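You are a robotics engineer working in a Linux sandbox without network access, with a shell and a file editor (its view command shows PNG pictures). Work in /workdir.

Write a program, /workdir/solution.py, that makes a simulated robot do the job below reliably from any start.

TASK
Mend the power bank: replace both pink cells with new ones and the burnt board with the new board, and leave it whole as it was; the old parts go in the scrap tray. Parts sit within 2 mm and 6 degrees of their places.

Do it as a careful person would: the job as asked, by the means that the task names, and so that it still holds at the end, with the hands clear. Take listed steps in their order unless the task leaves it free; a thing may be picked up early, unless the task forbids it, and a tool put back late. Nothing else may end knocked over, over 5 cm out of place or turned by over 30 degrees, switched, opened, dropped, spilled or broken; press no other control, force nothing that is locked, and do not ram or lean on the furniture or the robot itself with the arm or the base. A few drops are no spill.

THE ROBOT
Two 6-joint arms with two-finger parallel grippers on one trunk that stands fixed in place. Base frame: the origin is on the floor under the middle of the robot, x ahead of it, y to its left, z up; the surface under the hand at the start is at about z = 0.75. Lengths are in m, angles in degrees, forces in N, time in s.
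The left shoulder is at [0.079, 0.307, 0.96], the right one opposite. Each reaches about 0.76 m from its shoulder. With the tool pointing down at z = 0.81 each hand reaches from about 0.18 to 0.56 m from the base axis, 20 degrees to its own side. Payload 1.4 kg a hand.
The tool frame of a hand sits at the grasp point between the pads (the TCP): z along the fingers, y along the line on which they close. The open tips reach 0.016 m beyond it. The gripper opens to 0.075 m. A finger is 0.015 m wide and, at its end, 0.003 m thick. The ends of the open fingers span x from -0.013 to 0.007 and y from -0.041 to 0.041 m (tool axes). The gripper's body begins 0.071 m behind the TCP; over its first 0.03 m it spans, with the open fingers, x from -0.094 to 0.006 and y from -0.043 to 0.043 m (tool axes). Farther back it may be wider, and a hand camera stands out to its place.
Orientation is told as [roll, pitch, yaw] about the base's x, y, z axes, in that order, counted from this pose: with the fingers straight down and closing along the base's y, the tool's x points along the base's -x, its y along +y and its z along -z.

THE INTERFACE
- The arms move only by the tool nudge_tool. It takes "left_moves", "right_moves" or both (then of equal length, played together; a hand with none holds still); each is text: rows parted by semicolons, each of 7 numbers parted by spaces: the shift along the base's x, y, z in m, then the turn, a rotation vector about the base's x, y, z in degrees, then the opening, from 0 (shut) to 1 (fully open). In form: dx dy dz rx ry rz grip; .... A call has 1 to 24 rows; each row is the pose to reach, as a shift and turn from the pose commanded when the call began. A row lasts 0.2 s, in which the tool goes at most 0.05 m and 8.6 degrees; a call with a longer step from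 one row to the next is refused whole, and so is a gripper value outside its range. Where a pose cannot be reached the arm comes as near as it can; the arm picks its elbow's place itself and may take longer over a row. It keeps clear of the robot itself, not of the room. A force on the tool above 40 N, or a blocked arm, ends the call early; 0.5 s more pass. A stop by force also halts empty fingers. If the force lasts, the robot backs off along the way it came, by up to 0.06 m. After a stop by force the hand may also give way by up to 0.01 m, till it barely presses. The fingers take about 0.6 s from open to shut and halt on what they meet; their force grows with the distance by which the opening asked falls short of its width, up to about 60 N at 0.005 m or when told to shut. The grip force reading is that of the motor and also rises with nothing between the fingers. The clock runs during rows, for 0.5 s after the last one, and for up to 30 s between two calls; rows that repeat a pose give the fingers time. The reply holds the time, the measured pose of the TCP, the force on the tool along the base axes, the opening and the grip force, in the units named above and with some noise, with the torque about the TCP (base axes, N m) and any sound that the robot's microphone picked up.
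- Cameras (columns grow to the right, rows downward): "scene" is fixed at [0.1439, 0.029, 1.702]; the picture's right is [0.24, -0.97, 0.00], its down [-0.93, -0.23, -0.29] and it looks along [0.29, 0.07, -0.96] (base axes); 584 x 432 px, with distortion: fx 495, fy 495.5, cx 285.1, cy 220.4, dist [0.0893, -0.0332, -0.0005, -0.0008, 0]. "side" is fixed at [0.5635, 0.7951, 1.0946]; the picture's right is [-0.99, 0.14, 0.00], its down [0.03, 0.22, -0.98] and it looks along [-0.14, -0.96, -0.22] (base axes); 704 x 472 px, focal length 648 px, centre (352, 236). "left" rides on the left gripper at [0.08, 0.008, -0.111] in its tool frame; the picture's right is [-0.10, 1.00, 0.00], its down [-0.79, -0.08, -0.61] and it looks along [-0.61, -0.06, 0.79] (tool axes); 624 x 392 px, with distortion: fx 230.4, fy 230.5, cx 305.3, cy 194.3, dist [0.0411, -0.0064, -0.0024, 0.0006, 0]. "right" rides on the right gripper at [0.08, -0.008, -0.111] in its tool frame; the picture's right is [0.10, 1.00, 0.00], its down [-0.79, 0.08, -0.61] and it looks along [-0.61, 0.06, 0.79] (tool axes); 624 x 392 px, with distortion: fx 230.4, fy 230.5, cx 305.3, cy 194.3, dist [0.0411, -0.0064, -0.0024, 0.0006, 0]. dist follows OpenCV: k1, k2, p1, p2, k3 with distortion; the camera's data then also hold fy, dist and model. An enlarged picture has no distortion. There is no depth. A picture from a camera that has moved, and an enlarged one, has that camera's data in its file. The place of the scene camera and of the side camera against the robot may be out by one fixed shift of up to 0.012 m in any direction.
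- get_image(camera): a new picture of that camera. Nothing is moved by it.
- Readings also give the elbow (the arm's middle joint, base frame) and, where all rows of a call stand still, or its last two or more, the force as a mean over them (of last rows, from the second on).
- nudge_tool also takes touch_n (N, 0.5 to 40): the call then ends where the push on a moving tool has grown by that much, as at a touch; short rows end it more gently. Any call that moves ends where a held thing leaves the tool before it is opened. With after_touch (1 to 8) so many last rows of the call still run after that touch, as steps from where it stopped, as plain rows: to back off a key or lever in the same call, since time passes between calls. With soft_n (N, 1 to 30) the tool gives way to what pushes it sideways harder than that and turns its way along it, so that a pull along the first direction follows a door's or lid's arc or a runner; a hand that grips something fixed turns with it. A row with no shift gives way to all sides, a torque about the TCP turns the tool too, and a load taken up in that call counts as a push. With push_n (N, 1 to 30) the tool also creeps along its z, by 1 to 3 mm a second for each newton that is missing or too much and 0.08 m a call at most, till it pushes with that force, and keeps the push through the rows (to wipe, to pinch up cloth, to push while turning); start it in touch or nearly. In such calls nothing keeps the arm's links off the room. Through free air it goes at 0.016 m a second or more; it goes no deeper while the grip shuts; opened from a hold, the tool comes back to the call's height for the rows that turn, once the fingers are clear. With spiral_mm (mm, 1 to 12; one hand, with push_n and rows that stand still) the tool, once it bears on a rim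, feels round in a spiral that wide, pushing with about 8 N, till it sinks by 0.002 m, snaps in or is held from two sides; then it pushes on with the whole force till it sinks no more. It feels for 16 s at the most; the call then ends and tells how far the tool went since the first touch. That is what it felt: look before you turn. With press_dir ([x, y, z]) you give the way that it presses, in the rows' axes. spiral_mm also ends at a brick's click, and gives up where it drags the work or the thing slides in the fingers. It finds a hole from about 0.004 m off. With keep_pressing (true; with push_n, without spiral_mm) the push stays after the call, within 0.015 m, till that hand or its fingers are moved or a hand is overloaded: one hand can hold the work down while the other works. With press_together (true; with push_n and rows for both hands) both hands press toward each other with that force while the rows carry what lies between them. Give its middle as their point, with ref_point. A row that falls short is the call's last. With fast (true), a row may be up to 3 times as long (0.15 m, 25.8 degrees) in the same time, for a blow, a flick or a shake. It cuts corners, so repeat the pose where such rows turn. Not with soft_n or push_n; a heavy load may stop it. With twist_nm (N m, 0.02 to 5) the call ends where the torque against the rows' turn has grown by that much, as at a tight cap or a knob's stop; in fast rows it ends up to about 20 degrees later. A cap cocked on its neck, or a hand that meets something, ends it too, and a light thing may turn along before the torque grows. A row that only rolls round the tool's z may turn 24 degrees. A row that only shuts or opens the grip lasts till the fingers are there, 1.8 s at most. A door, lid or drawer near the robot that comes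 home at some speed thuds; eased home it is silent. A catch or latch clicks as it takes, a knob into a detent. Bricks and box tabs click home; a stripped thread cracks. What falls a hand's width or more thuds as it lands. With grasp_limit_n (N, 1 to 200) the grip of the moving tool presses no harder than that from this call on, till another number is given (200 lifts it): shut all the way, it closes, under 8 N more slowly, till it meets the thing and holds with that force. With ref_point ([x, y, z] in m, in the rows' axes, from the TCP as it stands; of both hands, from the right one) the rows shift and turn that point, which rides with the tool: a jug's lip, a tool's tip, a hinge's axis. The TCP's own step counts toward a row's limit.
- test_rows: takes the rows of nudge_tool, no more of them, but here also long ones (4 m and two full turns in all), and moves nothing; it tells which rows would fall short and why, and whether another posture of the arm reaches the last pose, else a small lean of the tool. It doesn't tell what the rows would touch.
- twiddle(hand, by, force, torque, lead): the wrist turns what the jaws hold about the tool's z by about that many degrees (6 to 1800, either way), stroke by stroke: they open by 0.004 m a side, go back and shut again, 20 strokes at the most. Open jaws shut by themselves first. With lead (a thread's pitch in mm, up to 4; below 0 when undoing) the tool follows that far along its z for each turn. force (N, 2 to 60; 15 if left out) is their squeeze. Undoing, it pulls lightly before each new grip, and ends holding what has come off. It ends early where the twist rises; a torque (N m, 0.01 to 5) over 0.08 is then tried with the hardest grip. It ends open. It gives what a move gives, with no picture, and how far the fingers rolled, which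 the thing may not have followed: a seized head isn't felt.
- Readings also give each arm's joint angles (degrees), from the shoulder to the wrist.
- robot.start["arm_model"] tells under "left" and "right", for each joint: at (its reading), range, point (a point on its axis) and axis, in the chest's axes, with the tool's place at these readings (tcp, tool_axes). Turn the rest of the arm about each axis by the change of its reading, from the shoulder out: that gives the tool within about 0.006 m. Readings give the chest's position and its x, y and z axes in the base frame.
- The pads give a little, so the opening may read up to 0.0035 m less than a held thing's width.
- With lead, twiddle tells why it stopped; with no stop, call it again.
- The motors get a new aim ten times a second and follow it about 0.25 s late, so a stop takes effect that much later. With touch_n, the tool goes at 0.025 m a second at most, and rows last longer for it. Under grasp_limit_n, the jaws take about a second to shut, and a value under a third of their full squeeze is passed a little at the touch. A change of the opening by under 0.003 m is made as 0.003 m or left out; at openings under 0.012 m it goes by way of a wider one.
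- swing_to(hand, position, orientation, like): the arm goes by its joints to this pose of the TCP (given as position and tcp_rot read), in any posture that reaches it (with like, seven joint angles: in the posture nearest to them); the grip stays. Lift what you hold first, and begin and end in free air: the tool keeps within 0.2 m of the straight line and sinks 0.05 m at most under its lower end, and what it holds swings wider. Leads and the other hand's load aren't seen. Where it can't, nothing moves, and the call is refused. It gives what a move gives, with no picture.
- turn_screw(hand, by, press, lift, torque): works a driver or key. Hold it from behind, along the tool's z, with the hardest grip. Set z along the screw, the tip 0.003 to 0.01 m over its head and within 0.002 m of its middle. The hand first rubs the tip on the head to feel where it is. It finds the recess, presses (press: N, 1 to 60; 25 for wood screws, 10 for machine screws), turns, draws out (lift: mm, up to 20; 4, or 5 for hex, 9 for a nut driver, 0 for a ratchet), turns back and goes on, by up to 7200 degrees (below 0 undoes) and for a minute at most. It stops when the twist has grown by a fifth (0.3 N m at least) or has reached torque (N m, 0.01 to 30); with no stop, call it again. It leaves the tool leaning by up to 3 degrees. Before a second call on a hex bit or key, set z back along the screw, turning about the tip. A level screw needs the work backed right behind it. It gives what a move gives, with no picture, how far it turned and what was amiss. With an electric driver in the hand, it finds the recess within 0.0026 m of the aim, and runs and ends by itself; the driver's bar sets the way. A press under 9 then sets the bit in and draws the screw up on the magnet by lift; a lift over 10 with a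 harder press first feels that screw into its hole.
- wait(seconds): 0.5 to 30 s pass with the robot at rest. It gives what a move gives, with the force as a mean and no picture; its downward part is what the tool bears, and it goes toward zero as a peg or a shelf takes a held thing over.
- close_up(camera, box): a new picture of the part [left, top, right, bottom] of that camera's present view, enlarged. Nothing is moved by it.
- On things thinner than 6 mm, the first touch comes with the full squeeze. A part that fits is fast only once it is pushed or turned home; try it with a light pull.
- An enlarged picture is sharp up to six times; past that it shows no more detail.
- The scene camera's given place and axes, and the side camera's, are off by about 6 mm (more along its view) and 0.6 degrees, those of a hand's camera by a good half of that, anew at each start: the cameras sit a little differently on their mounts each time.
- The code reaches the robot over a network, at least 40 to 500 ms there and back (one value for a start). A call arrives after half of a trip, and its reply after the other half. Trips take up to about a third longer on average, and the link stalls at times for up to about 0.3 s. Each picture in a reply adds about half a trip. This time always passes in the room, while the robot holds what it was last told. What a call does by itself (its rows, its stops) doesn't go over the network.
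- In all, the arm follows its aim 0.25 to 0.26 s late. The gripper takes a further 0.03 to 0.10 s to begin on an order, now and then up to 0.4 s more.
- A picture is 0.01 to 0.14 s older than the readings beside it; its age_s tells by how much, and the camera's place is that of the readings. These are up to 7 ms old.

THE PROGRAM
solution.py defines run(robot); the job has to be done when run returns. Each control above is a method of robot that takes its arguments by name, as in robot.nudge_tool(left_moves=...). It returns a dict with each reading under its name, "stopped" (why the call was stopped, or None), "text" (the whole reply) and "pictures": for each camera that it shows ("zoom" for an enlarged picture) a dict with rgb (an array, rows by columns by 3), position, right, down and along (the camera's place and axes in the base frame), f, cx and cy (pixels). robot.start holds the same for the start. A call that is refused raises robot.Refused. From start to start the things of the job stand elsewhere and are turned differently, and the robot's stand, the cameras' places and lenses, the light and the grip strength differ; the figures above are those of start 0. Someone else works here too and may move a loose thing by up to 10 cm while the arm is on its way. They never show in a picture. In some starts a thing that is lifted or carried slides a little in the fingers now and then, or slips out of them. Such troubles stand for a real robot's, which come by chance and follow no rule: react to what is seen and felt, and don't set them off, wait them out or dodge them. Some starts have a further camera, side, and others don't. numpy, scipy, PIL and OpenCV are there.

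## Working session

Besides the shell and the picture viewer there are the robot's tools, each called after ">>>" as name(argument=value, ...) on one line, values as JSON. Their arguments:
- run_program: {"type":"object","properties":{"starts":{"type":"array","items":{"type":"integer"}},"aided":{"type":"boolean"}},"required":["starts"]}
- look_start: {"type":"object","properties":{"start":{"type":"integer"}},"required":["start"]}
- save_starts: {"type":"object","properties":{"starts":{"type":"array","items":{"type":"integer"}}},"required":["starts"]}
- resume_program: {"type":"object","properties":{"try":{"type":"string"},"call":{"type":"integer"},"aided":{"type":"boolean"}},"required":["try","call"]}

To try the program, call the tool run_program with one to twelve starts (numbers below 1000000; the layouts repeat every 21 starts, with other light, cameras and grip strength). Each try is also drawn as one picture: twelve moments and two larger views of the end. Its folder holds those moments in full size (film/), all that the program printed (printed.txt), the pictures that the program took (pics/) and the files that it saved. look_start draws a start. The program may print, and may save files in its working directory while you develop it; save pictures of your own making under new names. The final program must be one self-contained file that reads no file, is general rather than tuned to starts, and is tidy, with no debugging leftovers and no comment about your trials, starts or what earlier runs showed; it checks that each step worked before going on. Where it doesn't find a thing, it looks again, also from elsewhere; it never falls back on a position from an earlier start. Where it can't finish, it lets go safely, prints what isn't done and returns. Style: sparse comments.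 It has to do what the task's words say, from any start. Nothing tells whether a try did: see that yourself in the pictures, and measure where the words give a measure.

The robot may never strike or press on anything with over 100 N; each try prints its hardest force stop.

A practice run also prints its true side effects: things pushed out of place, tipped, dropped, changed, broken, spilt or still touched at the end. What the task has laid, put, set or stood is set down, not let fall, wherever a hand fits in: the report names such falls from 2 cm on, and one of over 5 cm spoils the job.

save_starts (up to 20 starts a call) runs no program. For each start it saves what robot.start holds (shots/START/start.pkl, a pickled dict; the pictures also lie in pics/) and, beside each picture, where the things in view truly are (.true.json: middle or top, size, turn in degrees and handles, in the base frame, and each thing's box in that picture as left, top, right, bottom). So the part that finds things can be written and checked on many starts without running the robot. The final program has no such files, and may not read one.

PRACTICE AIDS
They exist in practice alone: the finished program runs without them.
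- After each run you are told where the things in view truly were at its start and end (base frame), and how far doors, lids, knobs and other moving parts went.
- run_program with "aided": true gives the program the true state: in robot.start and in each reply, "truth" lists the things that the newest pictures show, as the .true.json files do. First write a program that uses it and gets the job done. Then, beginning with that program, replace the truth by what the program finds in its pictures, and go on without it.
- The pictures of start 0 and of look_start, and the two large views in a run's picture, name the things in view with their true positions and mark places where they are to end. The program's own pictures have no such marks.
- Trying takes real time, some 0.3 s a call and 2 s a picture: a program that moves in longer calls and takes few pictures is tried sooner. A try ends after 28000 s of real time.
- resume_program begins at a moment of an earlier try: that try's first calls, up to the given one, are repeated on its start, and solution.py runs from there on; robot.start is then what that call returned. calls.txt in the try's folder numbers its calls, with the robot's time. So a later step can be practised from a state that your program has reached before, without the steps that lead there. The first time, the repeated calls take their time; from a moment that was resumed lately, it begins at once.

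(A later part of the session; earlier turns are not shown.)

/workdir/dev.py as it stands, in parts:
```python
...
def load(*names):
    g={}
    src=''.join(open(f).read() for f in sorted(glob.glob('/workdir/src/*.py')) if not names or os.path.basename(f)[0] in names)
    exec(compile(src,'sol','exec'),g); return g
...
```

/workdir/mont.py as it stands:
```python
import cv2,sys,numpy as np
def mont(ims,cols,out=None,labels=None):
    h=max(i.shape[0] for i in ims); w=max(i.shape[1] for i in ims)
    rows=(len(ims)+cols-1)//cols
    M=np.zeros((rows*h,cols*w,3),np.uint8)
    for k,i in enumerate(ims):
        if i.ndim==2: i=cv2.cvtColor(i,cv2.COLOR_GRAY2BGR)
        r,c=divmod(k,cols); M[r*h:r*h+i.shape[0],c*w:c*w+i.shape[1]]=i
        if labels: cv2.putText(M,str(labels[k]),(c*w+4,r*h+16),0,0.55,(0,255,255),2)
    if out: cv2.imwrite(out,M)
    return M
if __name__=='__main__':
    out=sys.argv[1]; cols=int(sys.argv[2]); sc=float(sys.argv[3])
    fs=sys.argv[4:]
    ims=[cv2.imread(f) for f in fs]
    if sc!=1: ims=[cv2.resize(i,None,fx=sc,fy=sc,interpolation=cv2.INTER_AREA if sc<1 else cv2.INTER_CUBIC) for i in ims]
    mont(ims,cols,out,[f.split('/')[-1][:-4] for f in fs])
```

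View /workdir/v/a.png

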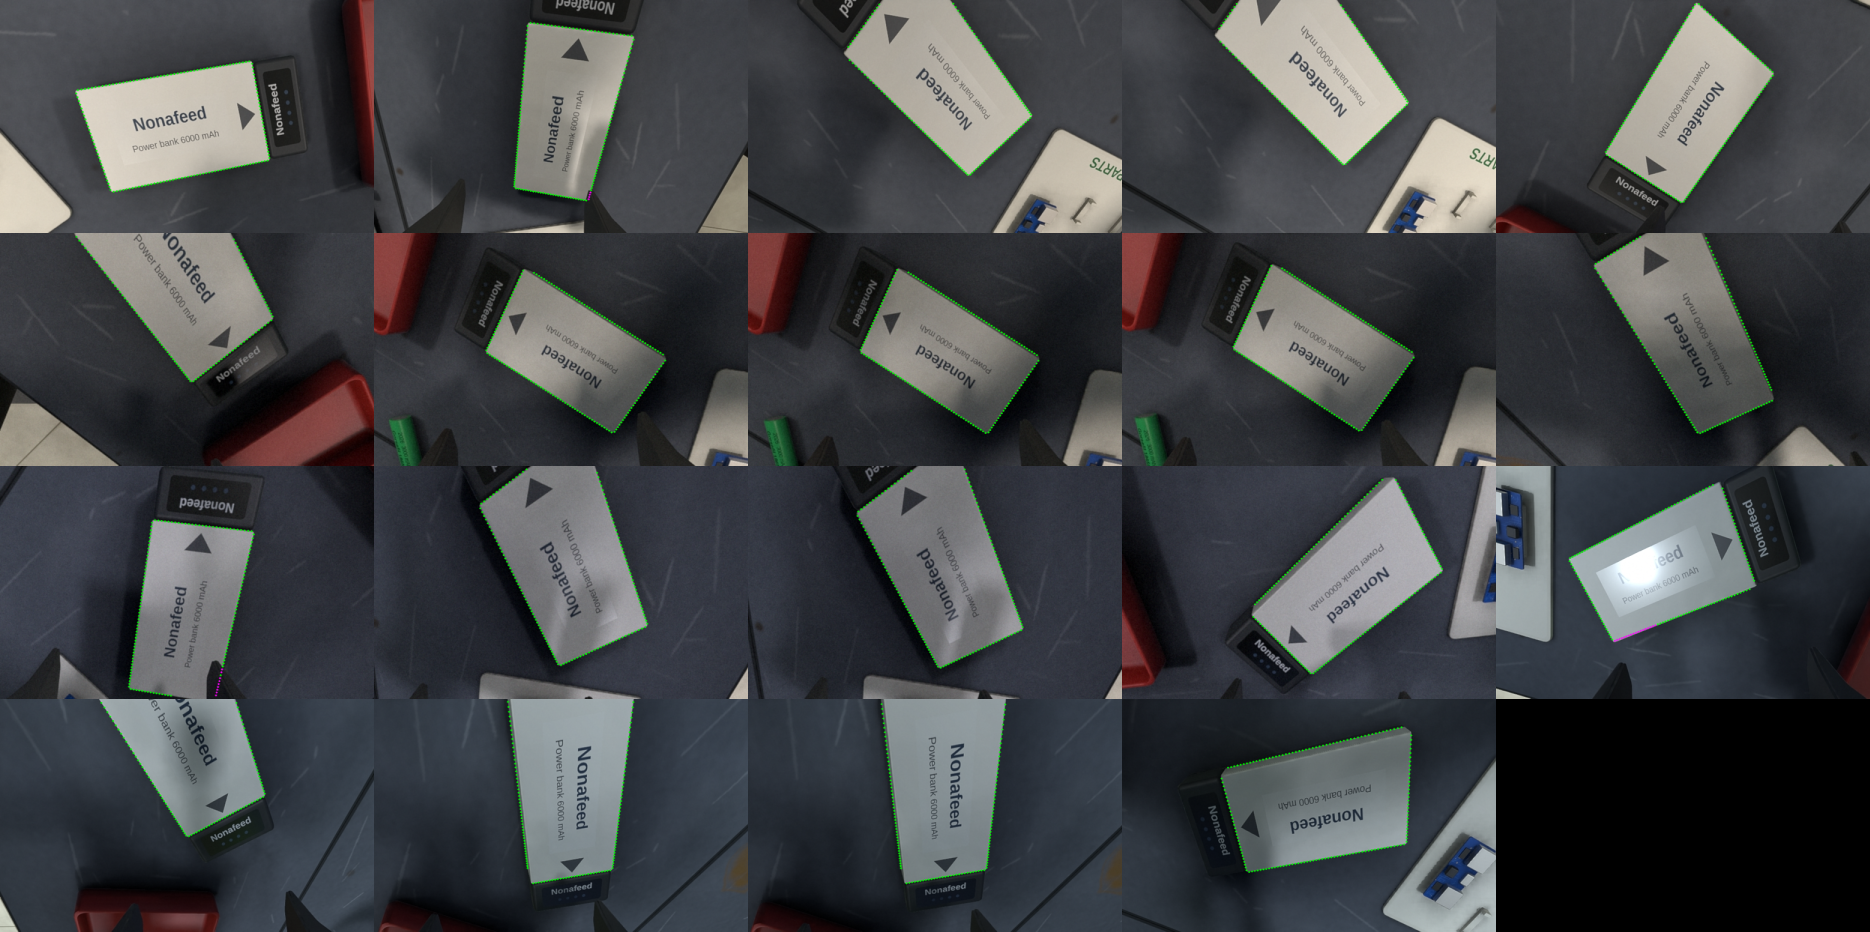

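```bash
cd /workdir && ls && cat base.py b2.py
```

```text
b2.py
base.py
dev.py
e.py
fits_012_start18.pkl
fits_012_start9.pkl
mont.py
pics
runs
shots
solution.py
src
start0
t1.py
t2.py
v
import numpy as np, cv2, json, pickle
from scipy.spatial.transform import Rotation as Rot
np.set_printoptions(precision=4,suppress=True,linewidth=160)
R0=np.diag([-1.,1,-1])
def rpy2R(e): return Rot.from_euler('xyz',e,degrees=True).as_matrix()@R0
def R2rpy(R): return Rot.from_matrix(R@R0).as_euler('xyz',degrees=True)
def rotv(R): return Rot.from_matrix(R).as_rotvec(degrees=True)
def vrot(v): return Rot.from_rotvec(v,degrees=True).as_matrix()
def Rz(a): return vrot([0,0,a])
def proj(p,P):
    d=np.asarray(P,float)-p['position']
    z=d@p['along']; x=d@p['right']/z; y=d@p['down']/z
    if 'dist' in p:
        k1,k2,p1,p2,k3=p['dist']; r=x*x+y*y; s=1+k1*r+k2*r*r+k3*r**3
        x,y=x*s+2*p1*x*y+p2*(r+2*x*x),y*s+p1*(r+2*y*y)+2*p2*x*y
    return np.stack([p['cx']+p['f']*x,p['cy']+p.get('fy',p['f'])*y],-1)
class B:
    def __init__(s,robot):
        s.r=robot; s.last=dict(robot.start); s.g={'left':1.,'right':1.}
        s.pics=dict(robot.start.get('pictures',{})); s.truth=robot.start.get('truth')
    def take(s,r):
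        s.last.update(r); s.pics.update(r.get('pictures') or {})
        if r.get('truth'): s.truth=r['truth']
        return r
    def pose(s,h): return np.array(s.last[h+'_position']),rpy2R(s.last[h+'_tcp_rot'])
    def show(s,h,tag=''):
        l=s.last
        print(tag,'t',l['clock'],l[h+'_position'],l[h+'_tcp_rot'],'F',l[h+'_ft_force'],'w',l[h+'_gripper_width'],l[h+'_grip_force'],l['stopped'] or '',l.get('sound',''))
    def rel(s,h,d=(0,0,0),r=(0,0,0),g=None,n=None,hold=0,**k):
        d=np.array(d,float); r=np.array(r,float)
        if g is not None: s.g[h]=g
        n=n or max(1,int(np.ceil(max(np.linalg.norm(d)/0.035,np.linalg.norm(r)/7))))
        while n>24-hold:
            s.rel(h,d/2,r/2,**k); d=d/2;r=r/2;n=(n+1)//2
        rows=[np.r_[d*min(i,n)/n,r*min(i,n)/n,s.g[h]] for i in range(1,n+1+hold)]
        return s.take(s.r.nudge_tool(**{h+'_moves':'; '.join(' '.join('%.5f'%x for x in q) for q in rows)},**k))
    def go(s,h,p,R,g=None,it=1,**k):
        for i in range(it):
            p0,Rc=s.pose(h)
            s.rel(h,np.array(p)-p0,rotv(R@Rc.T),g,**k)
            p0,Rc=s.pose(h)
            print('   err mm',(p0-p)*1000,'deg',rotv(Rc@R.T).round(2),'F',s.last[h+'_ft_force'],s.last['stopped'] or '')
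    def img(s,c): return s.take(s.r.get_image(camera=c))['pictures'][c]
    def zoom(s,c,P,half):
        p=s.pics[c]; u=proj(p,P); h=p['f']*half/np.linalg.norm(np.array(P)-p['position'])
        H,W=p['rgb'].shape[:2]; a=H/W
        return s.box(c,[max(0,u[0]-h),max(0,u[1]-h*a),min(W,u[0]+h),min(H,u[1]+h*a)])
    def box(s,c,b): return s.take(s.r.close_up(camera=c,box=[int(x) for x in b]))['pictures']['zoom']
    def T(s,name): return [t for t in s.truth if t['name']==name]
LIM=np.array([[-148,173],[-88,118],[2,175],[-88,88],[2,178],[-118,118]],float)
def ik(h,p,R):
    sg=1 if h=='left' else -1
    W=np.asarray(p)+R@[-0.044,0,-0.1663]-[0.06,0.3*sg,0.96]
    psi=np.degrees(np.arctan2(W[1],W[0]))
    a,b_,c=Rot.from_matrix(Rz(-psi)@R@R0).as_euler('YXZ',degrees=True)
    r=np.hypot(W[0],W[1])-0.02+0.074*np.sin(np.radians(a)); z=W[2]+0.074*np.cos(np.radians(a))
    d=np.hypot(r,z); L1,L2=0.264,0.2522
    cs=(d*d-L1*L1-L2*L2)/(2*L1*L2)
    e=np.degrees(np.arccos(np.clip(cs,-1,1)))
    a1=np.degrees(np.arctan2(z,r)+np.arctan2(L2*np.sin(np.radians(e)),L1+L2*np.cos(np.radians(e))))
    q1=90-a1; q3=13.77+e
    q=np.array([-sg*psi,q1,q3,180+a-q1-q3,90+sg*b_,sg*c])
    return q,L1+L2-d
def fk(h,q):
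    sg=1 if h=='left' else -1
    A=Rz(-sg*q[0]); o=np.array([0.06,0.3*sg,0.96]); n=A[:,1]
    pl=lambda a:A@[np.cos(np.radians(a)),0,np.sin(np.radians(a))]
    s=o+0.02*A[:,0]; e=s+0.264*pl(90-q[1]); w=e+0.2522*pl(103.77-q[1]-q[2]); t=q[1]+q[2]+q[3]
    W=w+0.074*pl(90-t); B_=A@vrot([0,t-180,0])
    R=B_@vrot([sg*(q[4]-90),0,0])@Rz(sg*q[5])@R0
    p=W-R@[-0.044,0,-0.1663]
    ax=np.array([[0,0,-sg],n,n,n,sg*B_[:,0],-sg*R[:,2]]); pts=np.array([o,s,e,w,W,W])
    return p,R,np.vstack([np.cross(ax,p-pts).T,ax.T])
LOG=[]
class B2(B):
    def __init__(s,r):
        B.__init__(s,r); s.cmd={h:s.pose(h) for h in('left','right')}
    def send(s,h,poses,**k):
        for i in range(0,len(poses),24):
            p0,Rc=s.cmd[h]; part=poses[i:i+24]
            rows=[np.r_[p-p0,rotv(R@Rc.T),s.g[h]] for p,R in part]
            r=s.take(s.r.nudge_tool(**{h+'_moves':'; '.join(' '.join('%.6f'%x for x in q) for q in rows)},**k))
            s.cmd[h]=part[-1]
            if r['stopped'] or 'out of reach' in r['text']:
                print('!!',r['stopped'],[l for l in r['text'].split('\n') if 'reach' in l]); s.cmd[h]=s.pose(h); return False
        return True
    def line(s,h,p,R,hold=0,step=0.035,**k):
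        p0,Rc=s.cmd[h]; d=p-p0; r=rotv(R@Rc.T)
        n=max(1,int(np.ceil(max(np.linalg.norm(d)/step,np.linalg.norm(r)/7))))
        return s.send(h,[(p0+d*min(i,n)/n,vrot(r*min(i,n)/n)@Rc) for i in range(1,n+1+hold)],**k)
    def jmove(s,h,p,R):
        q0=ik(h,*s.cmd[h])[0]; q1=ik(h,p,R)[0]; p0=s.cmd[h][0]
        ps=[fk(h,q0+(q1-q0)*t)[:2] for t in np.linspace(0,1,200)]
        out=[]; last=s.cmd[h]
        for a,A in ps[1:-1]:
            if np.linalg.norm(a-last[0])>0.03 or np.linalg.norm(rotv(A@last[1].T))>6.5: last=(a,A); out.append(last)
        return s.send(h,out+[(p,R)])
def okq(h,p,R,m=4):
    q,sl=ik(h,p,R); return sl>0.008 and np.all(q>LIM[:,0]+m) and np.all(q<LIM[:,1]-m)
```

```bash
cd /workdir && cat src/a_geom.py src/c_vision.py dev.py t2.py e.py
```

```text
"""Mend the power bank: open it, swap both cells and the board, and close it again."""
import itertools
import math

import cv2
import numpy as np
from scipy.spatial import ConvexHull
from scipy.spatial.transform import Rotation

MM = 1e-3
DEG = math.pi / 180
HANDS = ("left", "right")
SIDE = {"left": 1, "right": -1}
UP = np.array([0.0, 0.0, 1.0])


class Trouble(Exception):
    """A step did not work out."""


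# ---------------------------------------------------------------- poses

def rot(vector):
    return cv2.Rodrigues(np.asarray(vector, float).reshape(3, 1))[0]


def rotvec(R):
    return Rotation.from_matrix(R[:3, :3]).as_rotvec()


def pose(p=(0, 0, 0), R=None):
    T = np.eye(4)
    T[:3, 3] = p
    if R is not None:
        T[:3, :3] = R[:3, :3]
    return T


def turn(axis, degrees):
    c, s = math.cos(degrees * DEG), math.sin(degrees * DEG)
    i, j = (axis + 1) % 3, (axis + 2) % 3
    T = np.eye(4)
    T[i, i], T[i, j], T[j, i], T[j, j] = c, -s, s, c
    return T


def flat(x, y, z, yaw):
    return pose((x, y, z), turn(2, yaw))


def inv(T):
    return pose(-T[:3, :3].T @ T[:3, 3], T[:3, :3].T)


def apply(T, P):
    return np.asarray(P, float) @ T[:3, :3].T + T[:3, 3]


def shifted(T, d):
    return pose(T[:3, 3] + d, T)


def nudged(T, step):
    return pose(T[:3, 3] + step[:3], rot(step[3:]) @ T[:3, :3])


def gap(A, B):
    """Shift and turn, in outer axes, that take B to A."""
    return np.r_[A[:3, 3] - B[:3, 3], rotvec(A[:3, :3] @ B[:3, :3].T)]


def yaw_of(T):
    return math.atan2(T[1, 0], T[0, 0]) / DEG


def tilt_of(T):
    return math.acos(min(1.0, max(-1.0, T[2, 2]))) / DEG


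def wrap(degrees):
    return (degrees + 180) % 360 - 180


def norm(v):
    return float(np.linalg.norm(v))


def unit(v):
    v = np.asarray(v, float)
    return v / np.maximum(np.linalg.norm(v, axis=-1, keepdims=True), 1e-12)


class Solid:
    """A convex body, as corners and half-spaces."""

    def __init__(self, corners, planes=None):
        self.corners = np.asarray(corners, float)
        if planes is None:
            planes = np.unique(ConvexHull(self.corners).equations.round(6), axis=0)
        self.planes = planes

    def at(self, T, grow=0.0):
        n = self.planes[:, :3] @ T[:3, :3].T
        return Solid(apply(T, self.corners), np.c_[n, self.planes[:, 3] - n @ T[:3, 3] - grow])

    def distance(self, P):
        return (P @ self.planes[:, :3].T + self.planes[:, 3]).max(axis=-1)

    def hides(self, eye, P, slack=0.4 * MM):
        ray = P - eye
        start = self.planes[:, :3] @ eye + self.planes[:, 3]
        rate = ray @ self.planes[:, :3].T
        rate[np.abs(rate) < 1e-12] = 1e-12
        t = -start / rate
        enter = np.where(rate < 0, t, 0).max(axis=1)
        leave = np.where(rate > 0, t, 1).min(axis=1)
        return (np.minimum(leave, 1) - enter) * np.linalg.norm(ray, axis=1) > slack


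def block(x, y, z):
    """A box from its spans in mm."""
    return Solid(np.array(list(itertools.product(x, y, z))) * MM)


def rod(x, radius):
    a = np.arange(12) * math.pi / 6
    return Solid(np.array([(e, radius * math.cos(t), radius * math.sin(t)) for e in x for t in a]) * MM)


# ---------------------------------------------------------------- fitting shapes to pictures

class View:
    """A picture and the pose of its camera (x right, y down, z along)."""

    def __init__(self, picture, T=None):
        self.rgb = np.asarray(picture["rgb"]).astype(np.float32)
        self.T = camera_pose(picture) if T is None else T
        self.f = np.array([picture["f"], picture.get("fy", picture["f"])], float)
        self.c = np.array([picture["cx"], picture["cy"]], float) - PIXEL_CENTRE
        self.dist = picture.get("dist")
        self.size = np.array(self.rgb.shape[1::-1])
        self.smooth = {}

    @property
    def eye(self):
        return self.T[:3, 3]

    def project(self, P):
        Q = (np.asarray(P, float) - self.eye) @ self.T[:3, :3]
        u = Q[..., :2] / np.maximum(Q[..., 2:], 1e-3)
        if self.dist is not None:
            k1, k2, p1, p2 = self.dist[:4]
            x, y = u[..., 0], u[..., 1]
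            r = x * x + y * y
            s = 1 + k1 * np.minimum(r, 3) + k2 * np.minimum(r, 3) ** 2
            u = np.stack([x * s + 2 * p1 * x * y + p2 * (r + 2 * x * x),
                          y * s + p1 * (r + 2 * y * y) + 2 * p2 * x * y], -1)
        return u * self.f + self.c

    def inside(self, u, margin=0):
        return np.all((u >= margin) & (u <= self.size - 1 - margin), axis=-1)

    def sample(self, u, blur=0.0):
        if blur not in self.smooth:
            self.smooth[blur] = cv2.GaussianBlur(self.rgb, (0, 0), blur) if blur else self.rgb
        grid = np.clip(u, -1, 4000).reshape(len(u), -1, 2).astype(np.float32)
        out = cv2.remap(self.smooth[blur], grid, None, cv2.INTER_LINEAR, borderMode=cv2.BORDER_REPLICATE)
        return out.reshape(u.shape[:-1] + (3,))


def camera_pose(picture):
    u, _, vt = np.linalg.svd(np.c_[picture["right"], picture["down"], picture["along"]])
    return pose(picture["position"], u @ vt)


PIXEL_CENTRE = 0.0


def edge(a, b, out, colour, step=2.0, weight=1.0):
    """Rows of point, tangent, outward side, colour contrast and weight along a line given in mm."""
    a, b = np.array(a, float), np.array(b, float)
    length = norm(b - a)
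    n = max(1, int(length / step))
    t = (np.arange(n)[:, None] + 0.5) / n
    t = 0.5 + (t - 0.5) * max(0.0, 1 - 1.0 / length)
    return np.c_[(a + t * (b - a)) * MM, np.tile(np.r_[unit(b - a), unit(out), colour, weight], (n, 1))]


class Box:
    """The outline of a box; faces names those whose edges count."""

    def __init__(self, x, y, z, colour, step=2.0, weight=1.0, upright=True, bottom=True):
        self.span = np.array([x, y, z], float)
        self.edges = []
        for along in range(3 if upright else 2):
            i, j = [k for k in range(3) if k != along]
            for si, sj in itertools.product((0, 1), repeat=2):
                if along < 2 and sj == 0 and not bottom:
                    continue
                a, b, out = np.zeros(3), np.zeros(3), np.zeros(3)
                a[along], b[along] = self.span[along]
                a[i] = b[i] = self.span[i, si]
                a[j] = b[j] = self.span[j, sj]
                out[i], out[j] = 2 * si - 1, 2 * sj - 1
                self.edges.append((i, si, j, sj, edge(a, b, out, colour, step, weight)))

    def rows(self, eye):
        seen = np.c_[eye / MM < self.span[:, 0], eye / MM > self.span[:, 1]]
        return [rows for i, si, j, sj, rows in self.edges if seen[i, si] != seen[j, sj]]


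class Marks:
    """Lines that lie where they are from whatever side they are seen."""

    def __init__(self, *lines):
        self.lines = list(lines)

    def rows(self, eye):
        return self.lines


def patch(points, z, colour, step=2.0, weight=1.0):
    P = np.c_[np.array(points, float), np.full(len(points), z)]
    lines = []
    for a, b in zip(P, np.roll(P, -1, 0)):
        out = np.cross(b - a, UP)
        lines.append(edge(a, b, out * np.sign(out @ (a - P.mean(0))), colour, step, weight))
    return Marks(*lines)


class Shape:
    def __init__(self, parts, solids):
        self.parts, self.solids = parts, solids

    def outline(self, view, T, hidden_by=()):
        eye = apply(inv(T), view.eye)
        rows = np.vstack([r for part in self.parts for r in part.rows(eye)])
        keep = np.ones(len(rows), bool)
        for solid in self.solids:
            keep &= ~solid.hides(eye, rows[:, :3] + 0.2 * MM * rows[:, 6:9], 0.8 * MM)
        P = apply(T, rows[:, :3])
        for solid in hidden_by:
            keep &= ~solid.hides(view.eye, P)
        return rows[keep & view.inside(view.project(P), 4)]

    def at(self, T, grow=0.0):
        return [solid.at(T, grow) for solid in self.solids]


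def edge_normals(view, T, rows):
    P = apply(T, rows[:, :3])
    u = view.project(P)
    along = unit(view.project(P + 1e-4 * rows[:, 3:6] @ T[:3, :3].T) - u)
    n = np.c_[-along[:, 1], along[:, 0]]
    out = view.project(P + 1e-4 * rows[:, 6:9] @ T[:3, :3].T) - u
    return u, along, n * np.where((n * out).sum(1) < 0, -1, 1)[:, None]


def pixel_motion(view, T, rows):
    """How each point moves in the picture for a small shift and turn of the shape."""
    P = apply(T, rows[:, :3])
    u = view.project(P)
    D = np.stack([(view.project(P + 1e-5 * e) - u) / 1e-5 for e in np.eye(3)], -1)
    return np.concatenate([D, np.cross((P - T[:3, 3])[:, None], D)], -1)


def contrast(inner, outer, rows):
    """Relative step in the wanted colour from outside to inside; weight below 0 takes either sign."""
    shape = (len(rows),) + (1,) * (inner.ndim - 2)
    step = ((inner - outer) * rows[:, 9:12].reshape(shape + (3,))).sum(-1)
    step = np.where(rows[:, 12].reshape(shape) < 0, np.abs(step), step)
    return step, step / ((inner + outer).mean(-1) / 2 + 25)


def search(view, shape, T, hidden_by, reach, swing):
    """The level shift and turn of the shape at which its outline matches best."""
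    rows = shape.outline(view, T, hidden_by)
    if len(rows) < 8:
        return T
    rows = rows[::max(1, len(rows) // 130)]
    u, _, n = edge_normals(view, T, rows)
    J = pixel_motion(view, T, rows)
    scale = np.median(np.linalg.norm(J[:, :, :2], axis=1).max(axis=1))
    step = max(1.2 / scale, reach / 12)
    arm = max(np.linalg.norm(rows[:, :2], axis=1).max(), 0.01)
    shifts = np.arange(-round(reach / step), round(reach / step) + 1) * step
    count = min(8, round(swing * DEG * arm / step / 1.2))
    turns = np.linspace(-swing, swing, 2 * count + 1) * DEG if count else np.zeros(1)
    grid = np.array([(x, y, 0, 0, 0, a) for x in shifts for y in shifts for a in turns])
    at = u[:, None] + np.einsum("nij,gj->ngi", J, grid)
    width = round(max(1.2, 0.7 * step * scale), 1)
    _, c = contrast(view.sample(at - width * n[:, None], width * 0.7),
                    view.sample(at + width * n[:, None], width * 0.7), rows)
    score = np.abs(rows[:, 12]) @ (c / (np.abs(c) + 0.25)) / np.abs(rows[:, 12]).sum()
    score -= 0.01 * ((grid[:, :2] / reach) ** 2).sum(1)
    return nudged(T, grid[np.argmax(score)])


def find_edges(view, T, rows, reach):
    """For each outline point: its normal, the pixel where the edge is, and how clear it is."""
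    u, along, n = edge_normals(view, T, rows)
    s = np.arange(-reach - 2, reach + 2.1, 0.5)
    t = np.linspace(-2, 2, 5)
    at = u[:, None, None] + s[None, :, None, None] * n[:, None, None] + t[None, None, :, None] * along[:, None, None]
    profile = view.sample(at, 0.7).mean(2)
    step, c = contrast(profile[:, :-4], profile[:, 4:], rows)
    s = s[2:-2]
    peak = np.zeros_like(step, bool)
    peak[:, 1:-1] = (step[:, 1:-1] >= step[:, :-2]) & (step[:, 1:-1] > step[:, 2:]) & (step[:, 1:-1] > 0)
    merit = np.where(peak, np.sqrt(np.abs(c)) * np.exp(-0.5 * (s / reach) ** 2), 0)
    k = np.clip(merit.argmax(1), 1, len(s) - 2)
    i = np.arange(len(rows))
    a, b, d = step[i, k - 1], step[i, k], step[i, k + 1]
    offset = s[k] + 0.5 * np.clip((a - d) / np.minimum(2 * (a - 2 * b + d), -1e-6), -0.5, 0.5)
    clear = np.where(merit[i, k] > 0, np.clip((c[i, k] - 0.025) / 0.12, 0, 1), 0)
    return n, u + offset[:, None] * n, clear


class Fit:
    def __init__(self, T, info=None, share=0.0, count=0):
        self.T, self.share, self.count = T, share, count
        self.info = np.zeros((6, 6)) if info is None else info


def spread(shift, height, tilt, yaw):
    """Information matrix of a pose known within these mm and degrees."""
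    return np.diag(1 / np.array([shift * MM, shift * MM, height * MM, tilt * DEG, tilt * DEG, yaw * DEG]) ** 2)


def fit(view, shape, T, prior, hidden_by=(), reach=0.0, swing=0.0, rounds=(7, 4, 2.5, 2.5), anchor=None):
    """Refine the pose T of a shape against the edges in the picture."""
    anchor = T if anchor is None else anchor
    if reach:
        T = search(view, shape, T, hidden_by, reach, swing)
    result = Fit(T)
    for width in rounds:
        rows = shape.outline(view, T, hidden_by)
        if len(rows) < 8:
            return Fit(T)
        n, found, clear = find_edges(view, T, rows, width)
        J = np.einsum("ni,nij->nj", n, pixel_motion(view, T, rows))
        base = clear * np.abs(rows[:, 12]) / (0.8 + 0.1 * width) ** 2
        for tolerance in (width * 0.7, width * 0.45, width * 0.3, width * 0.3):
            miss = (n * (found - view.project(apply(T, rows[:, :3])))).sum(1)
            w = base / (1 + (miss / tolerance) ** 2) ** 2
            info = (J * w[:, None]).T @ J
            T = nudged(T, np.linalg.solve(info + prior, J.T @ (w * miss) + prior @ gap(anchor, T)))
        good = (np.abs(miss) < 1.3) & (clear > 0.3)
        result = Fit(T, info, float(np.abs(rows[good, 12]).sum() / np.abs(rows[:, 12]).sum()), int(good.sum()))
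    return result
import sys,glob,os,json,pickle
def load(*names):
    g={}
    src=''.join(open(f).read() for f in sorted(glob.glob('/workdir/src/*.py')) if not names or os.path.basename(f)[0] in names)
    exec(compile(src,'sol','exec'),g); return g
import numpy as np, cv2
np.set_printoptions(precision=2,suppress=True,linewidth=170)
from mont import mont
def readpic(f):
    p=json.load(open(f[:-4]+'.json')); p={k:(np.array(v) if isinstance(v,list) else v) for k,v in p.items()}
    p['rgb']=cv2.imread(f)[:,:,::-1].copy(); return p
def draw(G,view,items,sc=2,gam=1):
    im=np.clip(view.rgb[:,:,::-1],0,255); im=(255*(im/255)**gam).astype(np.uint8)
    im=cv2.resize(im,None,fx=sc,fy=sc,interpolation=cv2.INTER_CUBIC)
    for shape,T,hid in items:
        rows=shape.outline(view,T,hid)
        if not len(rows): continue
        n,found,clear=G['find_edges'](view,T,rows,2.5)
        u=view.project(G['apply'](T,rows[:,:3])); miss=np.abs((n*(found-u)).sum(1))
        for a,m,c in zip(u,miss,clear):
            cv2.circle(im,tuple(np.round(((a+.5)*sc-.5)*8).astype(int)),8,(0,255,0) if m<1.3 and c>.3 else (255,0,255),-1,cv2.LINE_AA,3)
    return im
from dev import *
G=load('a','c'); globals().update(G)
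W=(1/3,)*3
LID=Shape([Box((-52,52),(-29,29),(-9,9),W,upright=False)],[])
ims=[]
for run in ('012_start9','012_start18'):
    lid,L=pickle.load(open(f'runs/{run}/log.pkl','rb'))
    T0=flat(*lid['centre'],lid['yaw']); out=[]
    for h,(p,R),z,rd in L:
        v=View(z)
        f=fit(v,LID,T0,spread(20,20,5,5),reach=.025,swing=6,rounds=(14,10,7,4,2.5,2.5))
        s=np.sqrt(np.diag(np.linalg.inv(f.info+np.eye(6)*1e-3)))
        print(h[0],gap(f.T,T0)*[1e3,1e3,1e3,57.3,57.3,57.3],'%.2f'%f.share,f.count,s*[1e3,1e3,1e3,57.3,57.3,57.3]) if run=='012_start9' and len(out)<34 else 0
        out.append((h,pose(p,R),v.T,f.T,f.info,f.share,f.count,rd))
        ims.append(draw(G,v,[(LID,f.T,())],1))
    pickle.dump((T0,out),open(f'fits_{run}.pkl','wb'))
mont([cv2.resize(i,None,fx=.6,fy=.6,interpolation=cv2.INTER_AREA) for i in ims[::6]],5,'v/a.png')
def run(robot):
    b=B2(robot); rng=np.random.default_rng(1)
    lid=b.T('white power bank lid')[0]; C=np.array(lid['centre']); print(lid)
    for h,sg in (('right',-1),('left',1)):
        b.jmove('left' if h=='right' else 'right',np.array([.30,-sg*.3,.95]),R0)
        b.img(h)
        views=[]
        while len(views)<16:
            R=Rz(rng.uniform(-170,100) if h=='left' else rng.uniform(-100,170))@vrot([rng.uniform(-15,15),rng.uniform(-15,25),0])@R0
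            p=C+[0,0,rng.uniform(.06,.15)]+np.r_[(R@[-rng.uniform(0.02,.09),rng.uniform(-.05,.05),0])[:2],0]
            if okq(h,p,R,8) and p[0]>.28: views.append((ik(h,p,R)[0][5],p,R))
        views.sort(key=lambda v:v[0])
        views=[v[1:] for v in views]
        p,R=views[-1]; p=p.copy()
        for k,(p,R) in enumerate(views):
            b.jmove(h,p,R); b.take(robot.wait(seconds=.5))
            steps=[np.zeros(3)]
            if k==8: steps+=[np.array(d)*.004 for d in ([1,0,0],[1,0,0],[-1,0,0],[-1,0,0],[0,1,0],[0,1,0],[0,-1,0],[0,-1,0],[0,0,1],[0,0,1],[0,0,-1],[0,0,-1])]
            for d in steps:
                if d.any(): b.line(h,b.cmd[h][0]+d,R,hold=2)
                pm,Rm=b.pose(h); c0=b.pics[h]
                sy=sg
                ax=np.array([[-0.1*sy,1,0],[-.79,-.08*sy,-.61],[-.61,-.06*sy,.79]])
                cam=dict(c0,position=pm+Rm@[.08,.008*sy,-.111],right=Rm@ax[0],down=Rm@ax[1],along=Rm@ax[2])
                b.pics[h]=cam
                z=b.zoom(h,C,0.135)
                LOG.append((h,b.pose(h),z,dict((k,v) for k,v in b.last.items() if k.startswith(h+'_'))))
    pickle.dump((lid,LOG),open('log.pkl','wb'))
```

```bash
cd /workdir && ls runs/008_start9/pics runs/007_start9/pics runs/011_start9/pics | head -80; cat shots/9/*true.json 2>/dev/null | head -5; ls shots/9 shots/9/pics pics | head -40
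```

```text
runs/007_start9/pics:
032_right.json
032_right.png
037_scene.json
037_scene.png
038_side.json
038_side.png
039_zoom.json
039_zoom.png
040_zoom.json
040_zoom.png
042_right.json
042_right.png
043_zoom.json
043_zoom.png
045_right.json
045_right.png
046_zoom.json
046_zoom.png
049_right.json
049_right.png
050_zoom.json
050_zoom.png
052_right.json
052_right.png
053_zoom.json
053_zoom.png

runs/008_start9/pics:
055_zoom.json
055_zoom.png
058_right.json
058_right.png
059_zoom.json
059_zoom.png
062_right.json
062_right.png
063_zoom.json
063_zoom.png
066_right.json
066_right.png
067_zoom.json
067_zoom.png
069_scene.json
069_scene.png
070_side.json
070_side.png
071_zoom.json
071_zoom.png
072_zoom.json
072_zoom.png
074_zoom.json
074_zoom.png
077_zoom.json
077_zoom.png
078_left.json
078_left.png

runs/011_start9/pics:
080_left.json
080_left.png
088_side.json
088_side.png
089_zoom.json
089_zoom.png
090_right.json
090_right.png
091_zoom.json
091_zoom.png
098_zoom.json
098_zoom.png
pics:

shots/9:
pics
start.pkl

shots/9/pics:
000_left.json
000_left.png
000_left.true.json
000_right.json
000_right.png
000_right.true.json
000_scene.json
000_scene.png
000_scene.true.json
000_side.json
000_side.png
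000_side.true.json
```

View /workdir/start0/pics/000_scene.png

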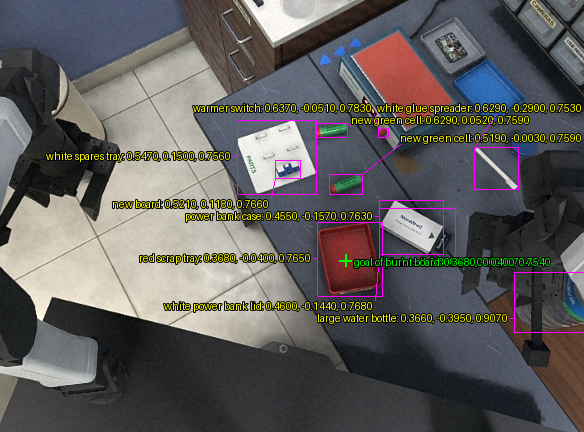

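```bash
cd /workdir && python3 mont.py v/a.png 2 1.2 runs/008_start9/pics/055_zoom.png runs/008_start9/pics/059_zoom.png runs/008_start9/pics/063_zoom.png runs/008_start9/pics/067_zoom.png runs/008_start9/pics/071_zoom.png runs/008_start9/pics/072_zoom.png; cat shots/9/pics/000_scene.true.json | python3 -c "
import json,sys
d=json.load(sys.stdin)
for t in (d if isinstance(d,list) else d.get('things',d)): print(t)"
```

```text
{'name': 'power bank case', 'centre': [0.412, -0.057, 0.763], 'size': [0.132, 0.058, 0.027], 'yaw': -92.0, 'tilt': 0, 'foot_top_z': [0.75, 0.777], 'box': [226, 258, 318, 343]}
{'name': 'new board', 'centre': [0.439, 0.094, 0.766], 'size': [0.022, 0.046, 0.008], 'yaw': -70.0, 'tilt': 0, 'foot_top_z': [0.762, 0.77], 'box': [337, 357, 360, 393]}
{'name': 'new green cell', 'centre': [0.559, -0.13, 0.759], 'size': [0.065, 0.018, 0.018], 'yaw': 34.0, 'tilt': 0, 'foot_top_z': [0.75, 0.768], 'box': [165, 332, 181, 380]}
{'name': 'new green cell', 'centre': [0.282, 0.107, 0.759], 'size': [0.065, 0.018, 0.018], 'yaw': -116.0, 'tilt': 158, 'foot_top_z': [0.747, 0.771], 'box': [394, 269, 429, 312]}
{'name': 'white power bank lid', 'centre': [0.412, -0.043, 0.768], 'size': [0.104, 0.058, 0.018], 'yaw': -92.0, 'tilt': 0, 'foot_top_z': [0.759, 0.777], 'box': [239, 268, 320, 342]}
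{'name': 'burnt board', 'centre': [0.413, -0.006, 0.763], 'size': [0.022, 0.046, 0.008], 'yaw': -92.0, 'tilt': 0, 'foot_top_z': [0.759, 0.767]}
{'name': 'scrap tray', 'top': [0.405, -0.215, 0.754], 'size': [0.092, 0.116], 'yaw': -90.0}
{'name': 'red scrap tray', 'centre': [0.405, -0.215, 0.765], 'size': [0.1, 0.125, 0.03], 'yaw': -90.0, 'tilt': 0, 'foot_top_z': [0.75, 0.78], 'box': [138, 188, 239, 289]}
{'name': 'white spares tray', 'centre': [0.414, 0.128, 0.756], 'size': [0.13, 0.13, 0.013], 'yaw': -70.0, 'tilt': 0, 'foot_top_z': [0.75, 0.763], 'box': [323, 319, 429, 432]}
{'name': 'large water bottle', 'centre': [0.638, -0.371, 0.907], 'size': [0.086, 0.083, 0.315], 'yaw': -50.0, 'tilt': 0, 'foot_top_z': [0.75, 1.065], 'box': [-18, 262, 38, 338]}
{'name': 'blue bottle cap', 'centre': [0.638, -0.371, 1.061], 'size': [0.034, 0.034, 0.014], 'yaw': -50.0, 'tilt': 0, 'foot_top_z': [1.054, 1.068]}
{'name': 'warmer switch', 'centre': [0.587, 0.064, 0.783], 'handles': [[0.584, 0.064, 0.783]], 'moves': 'slides', 'axis': [0.0, -1.0, 0.0], 'now': -0.0, 'shut_open': [0.0, 0.016]}
```

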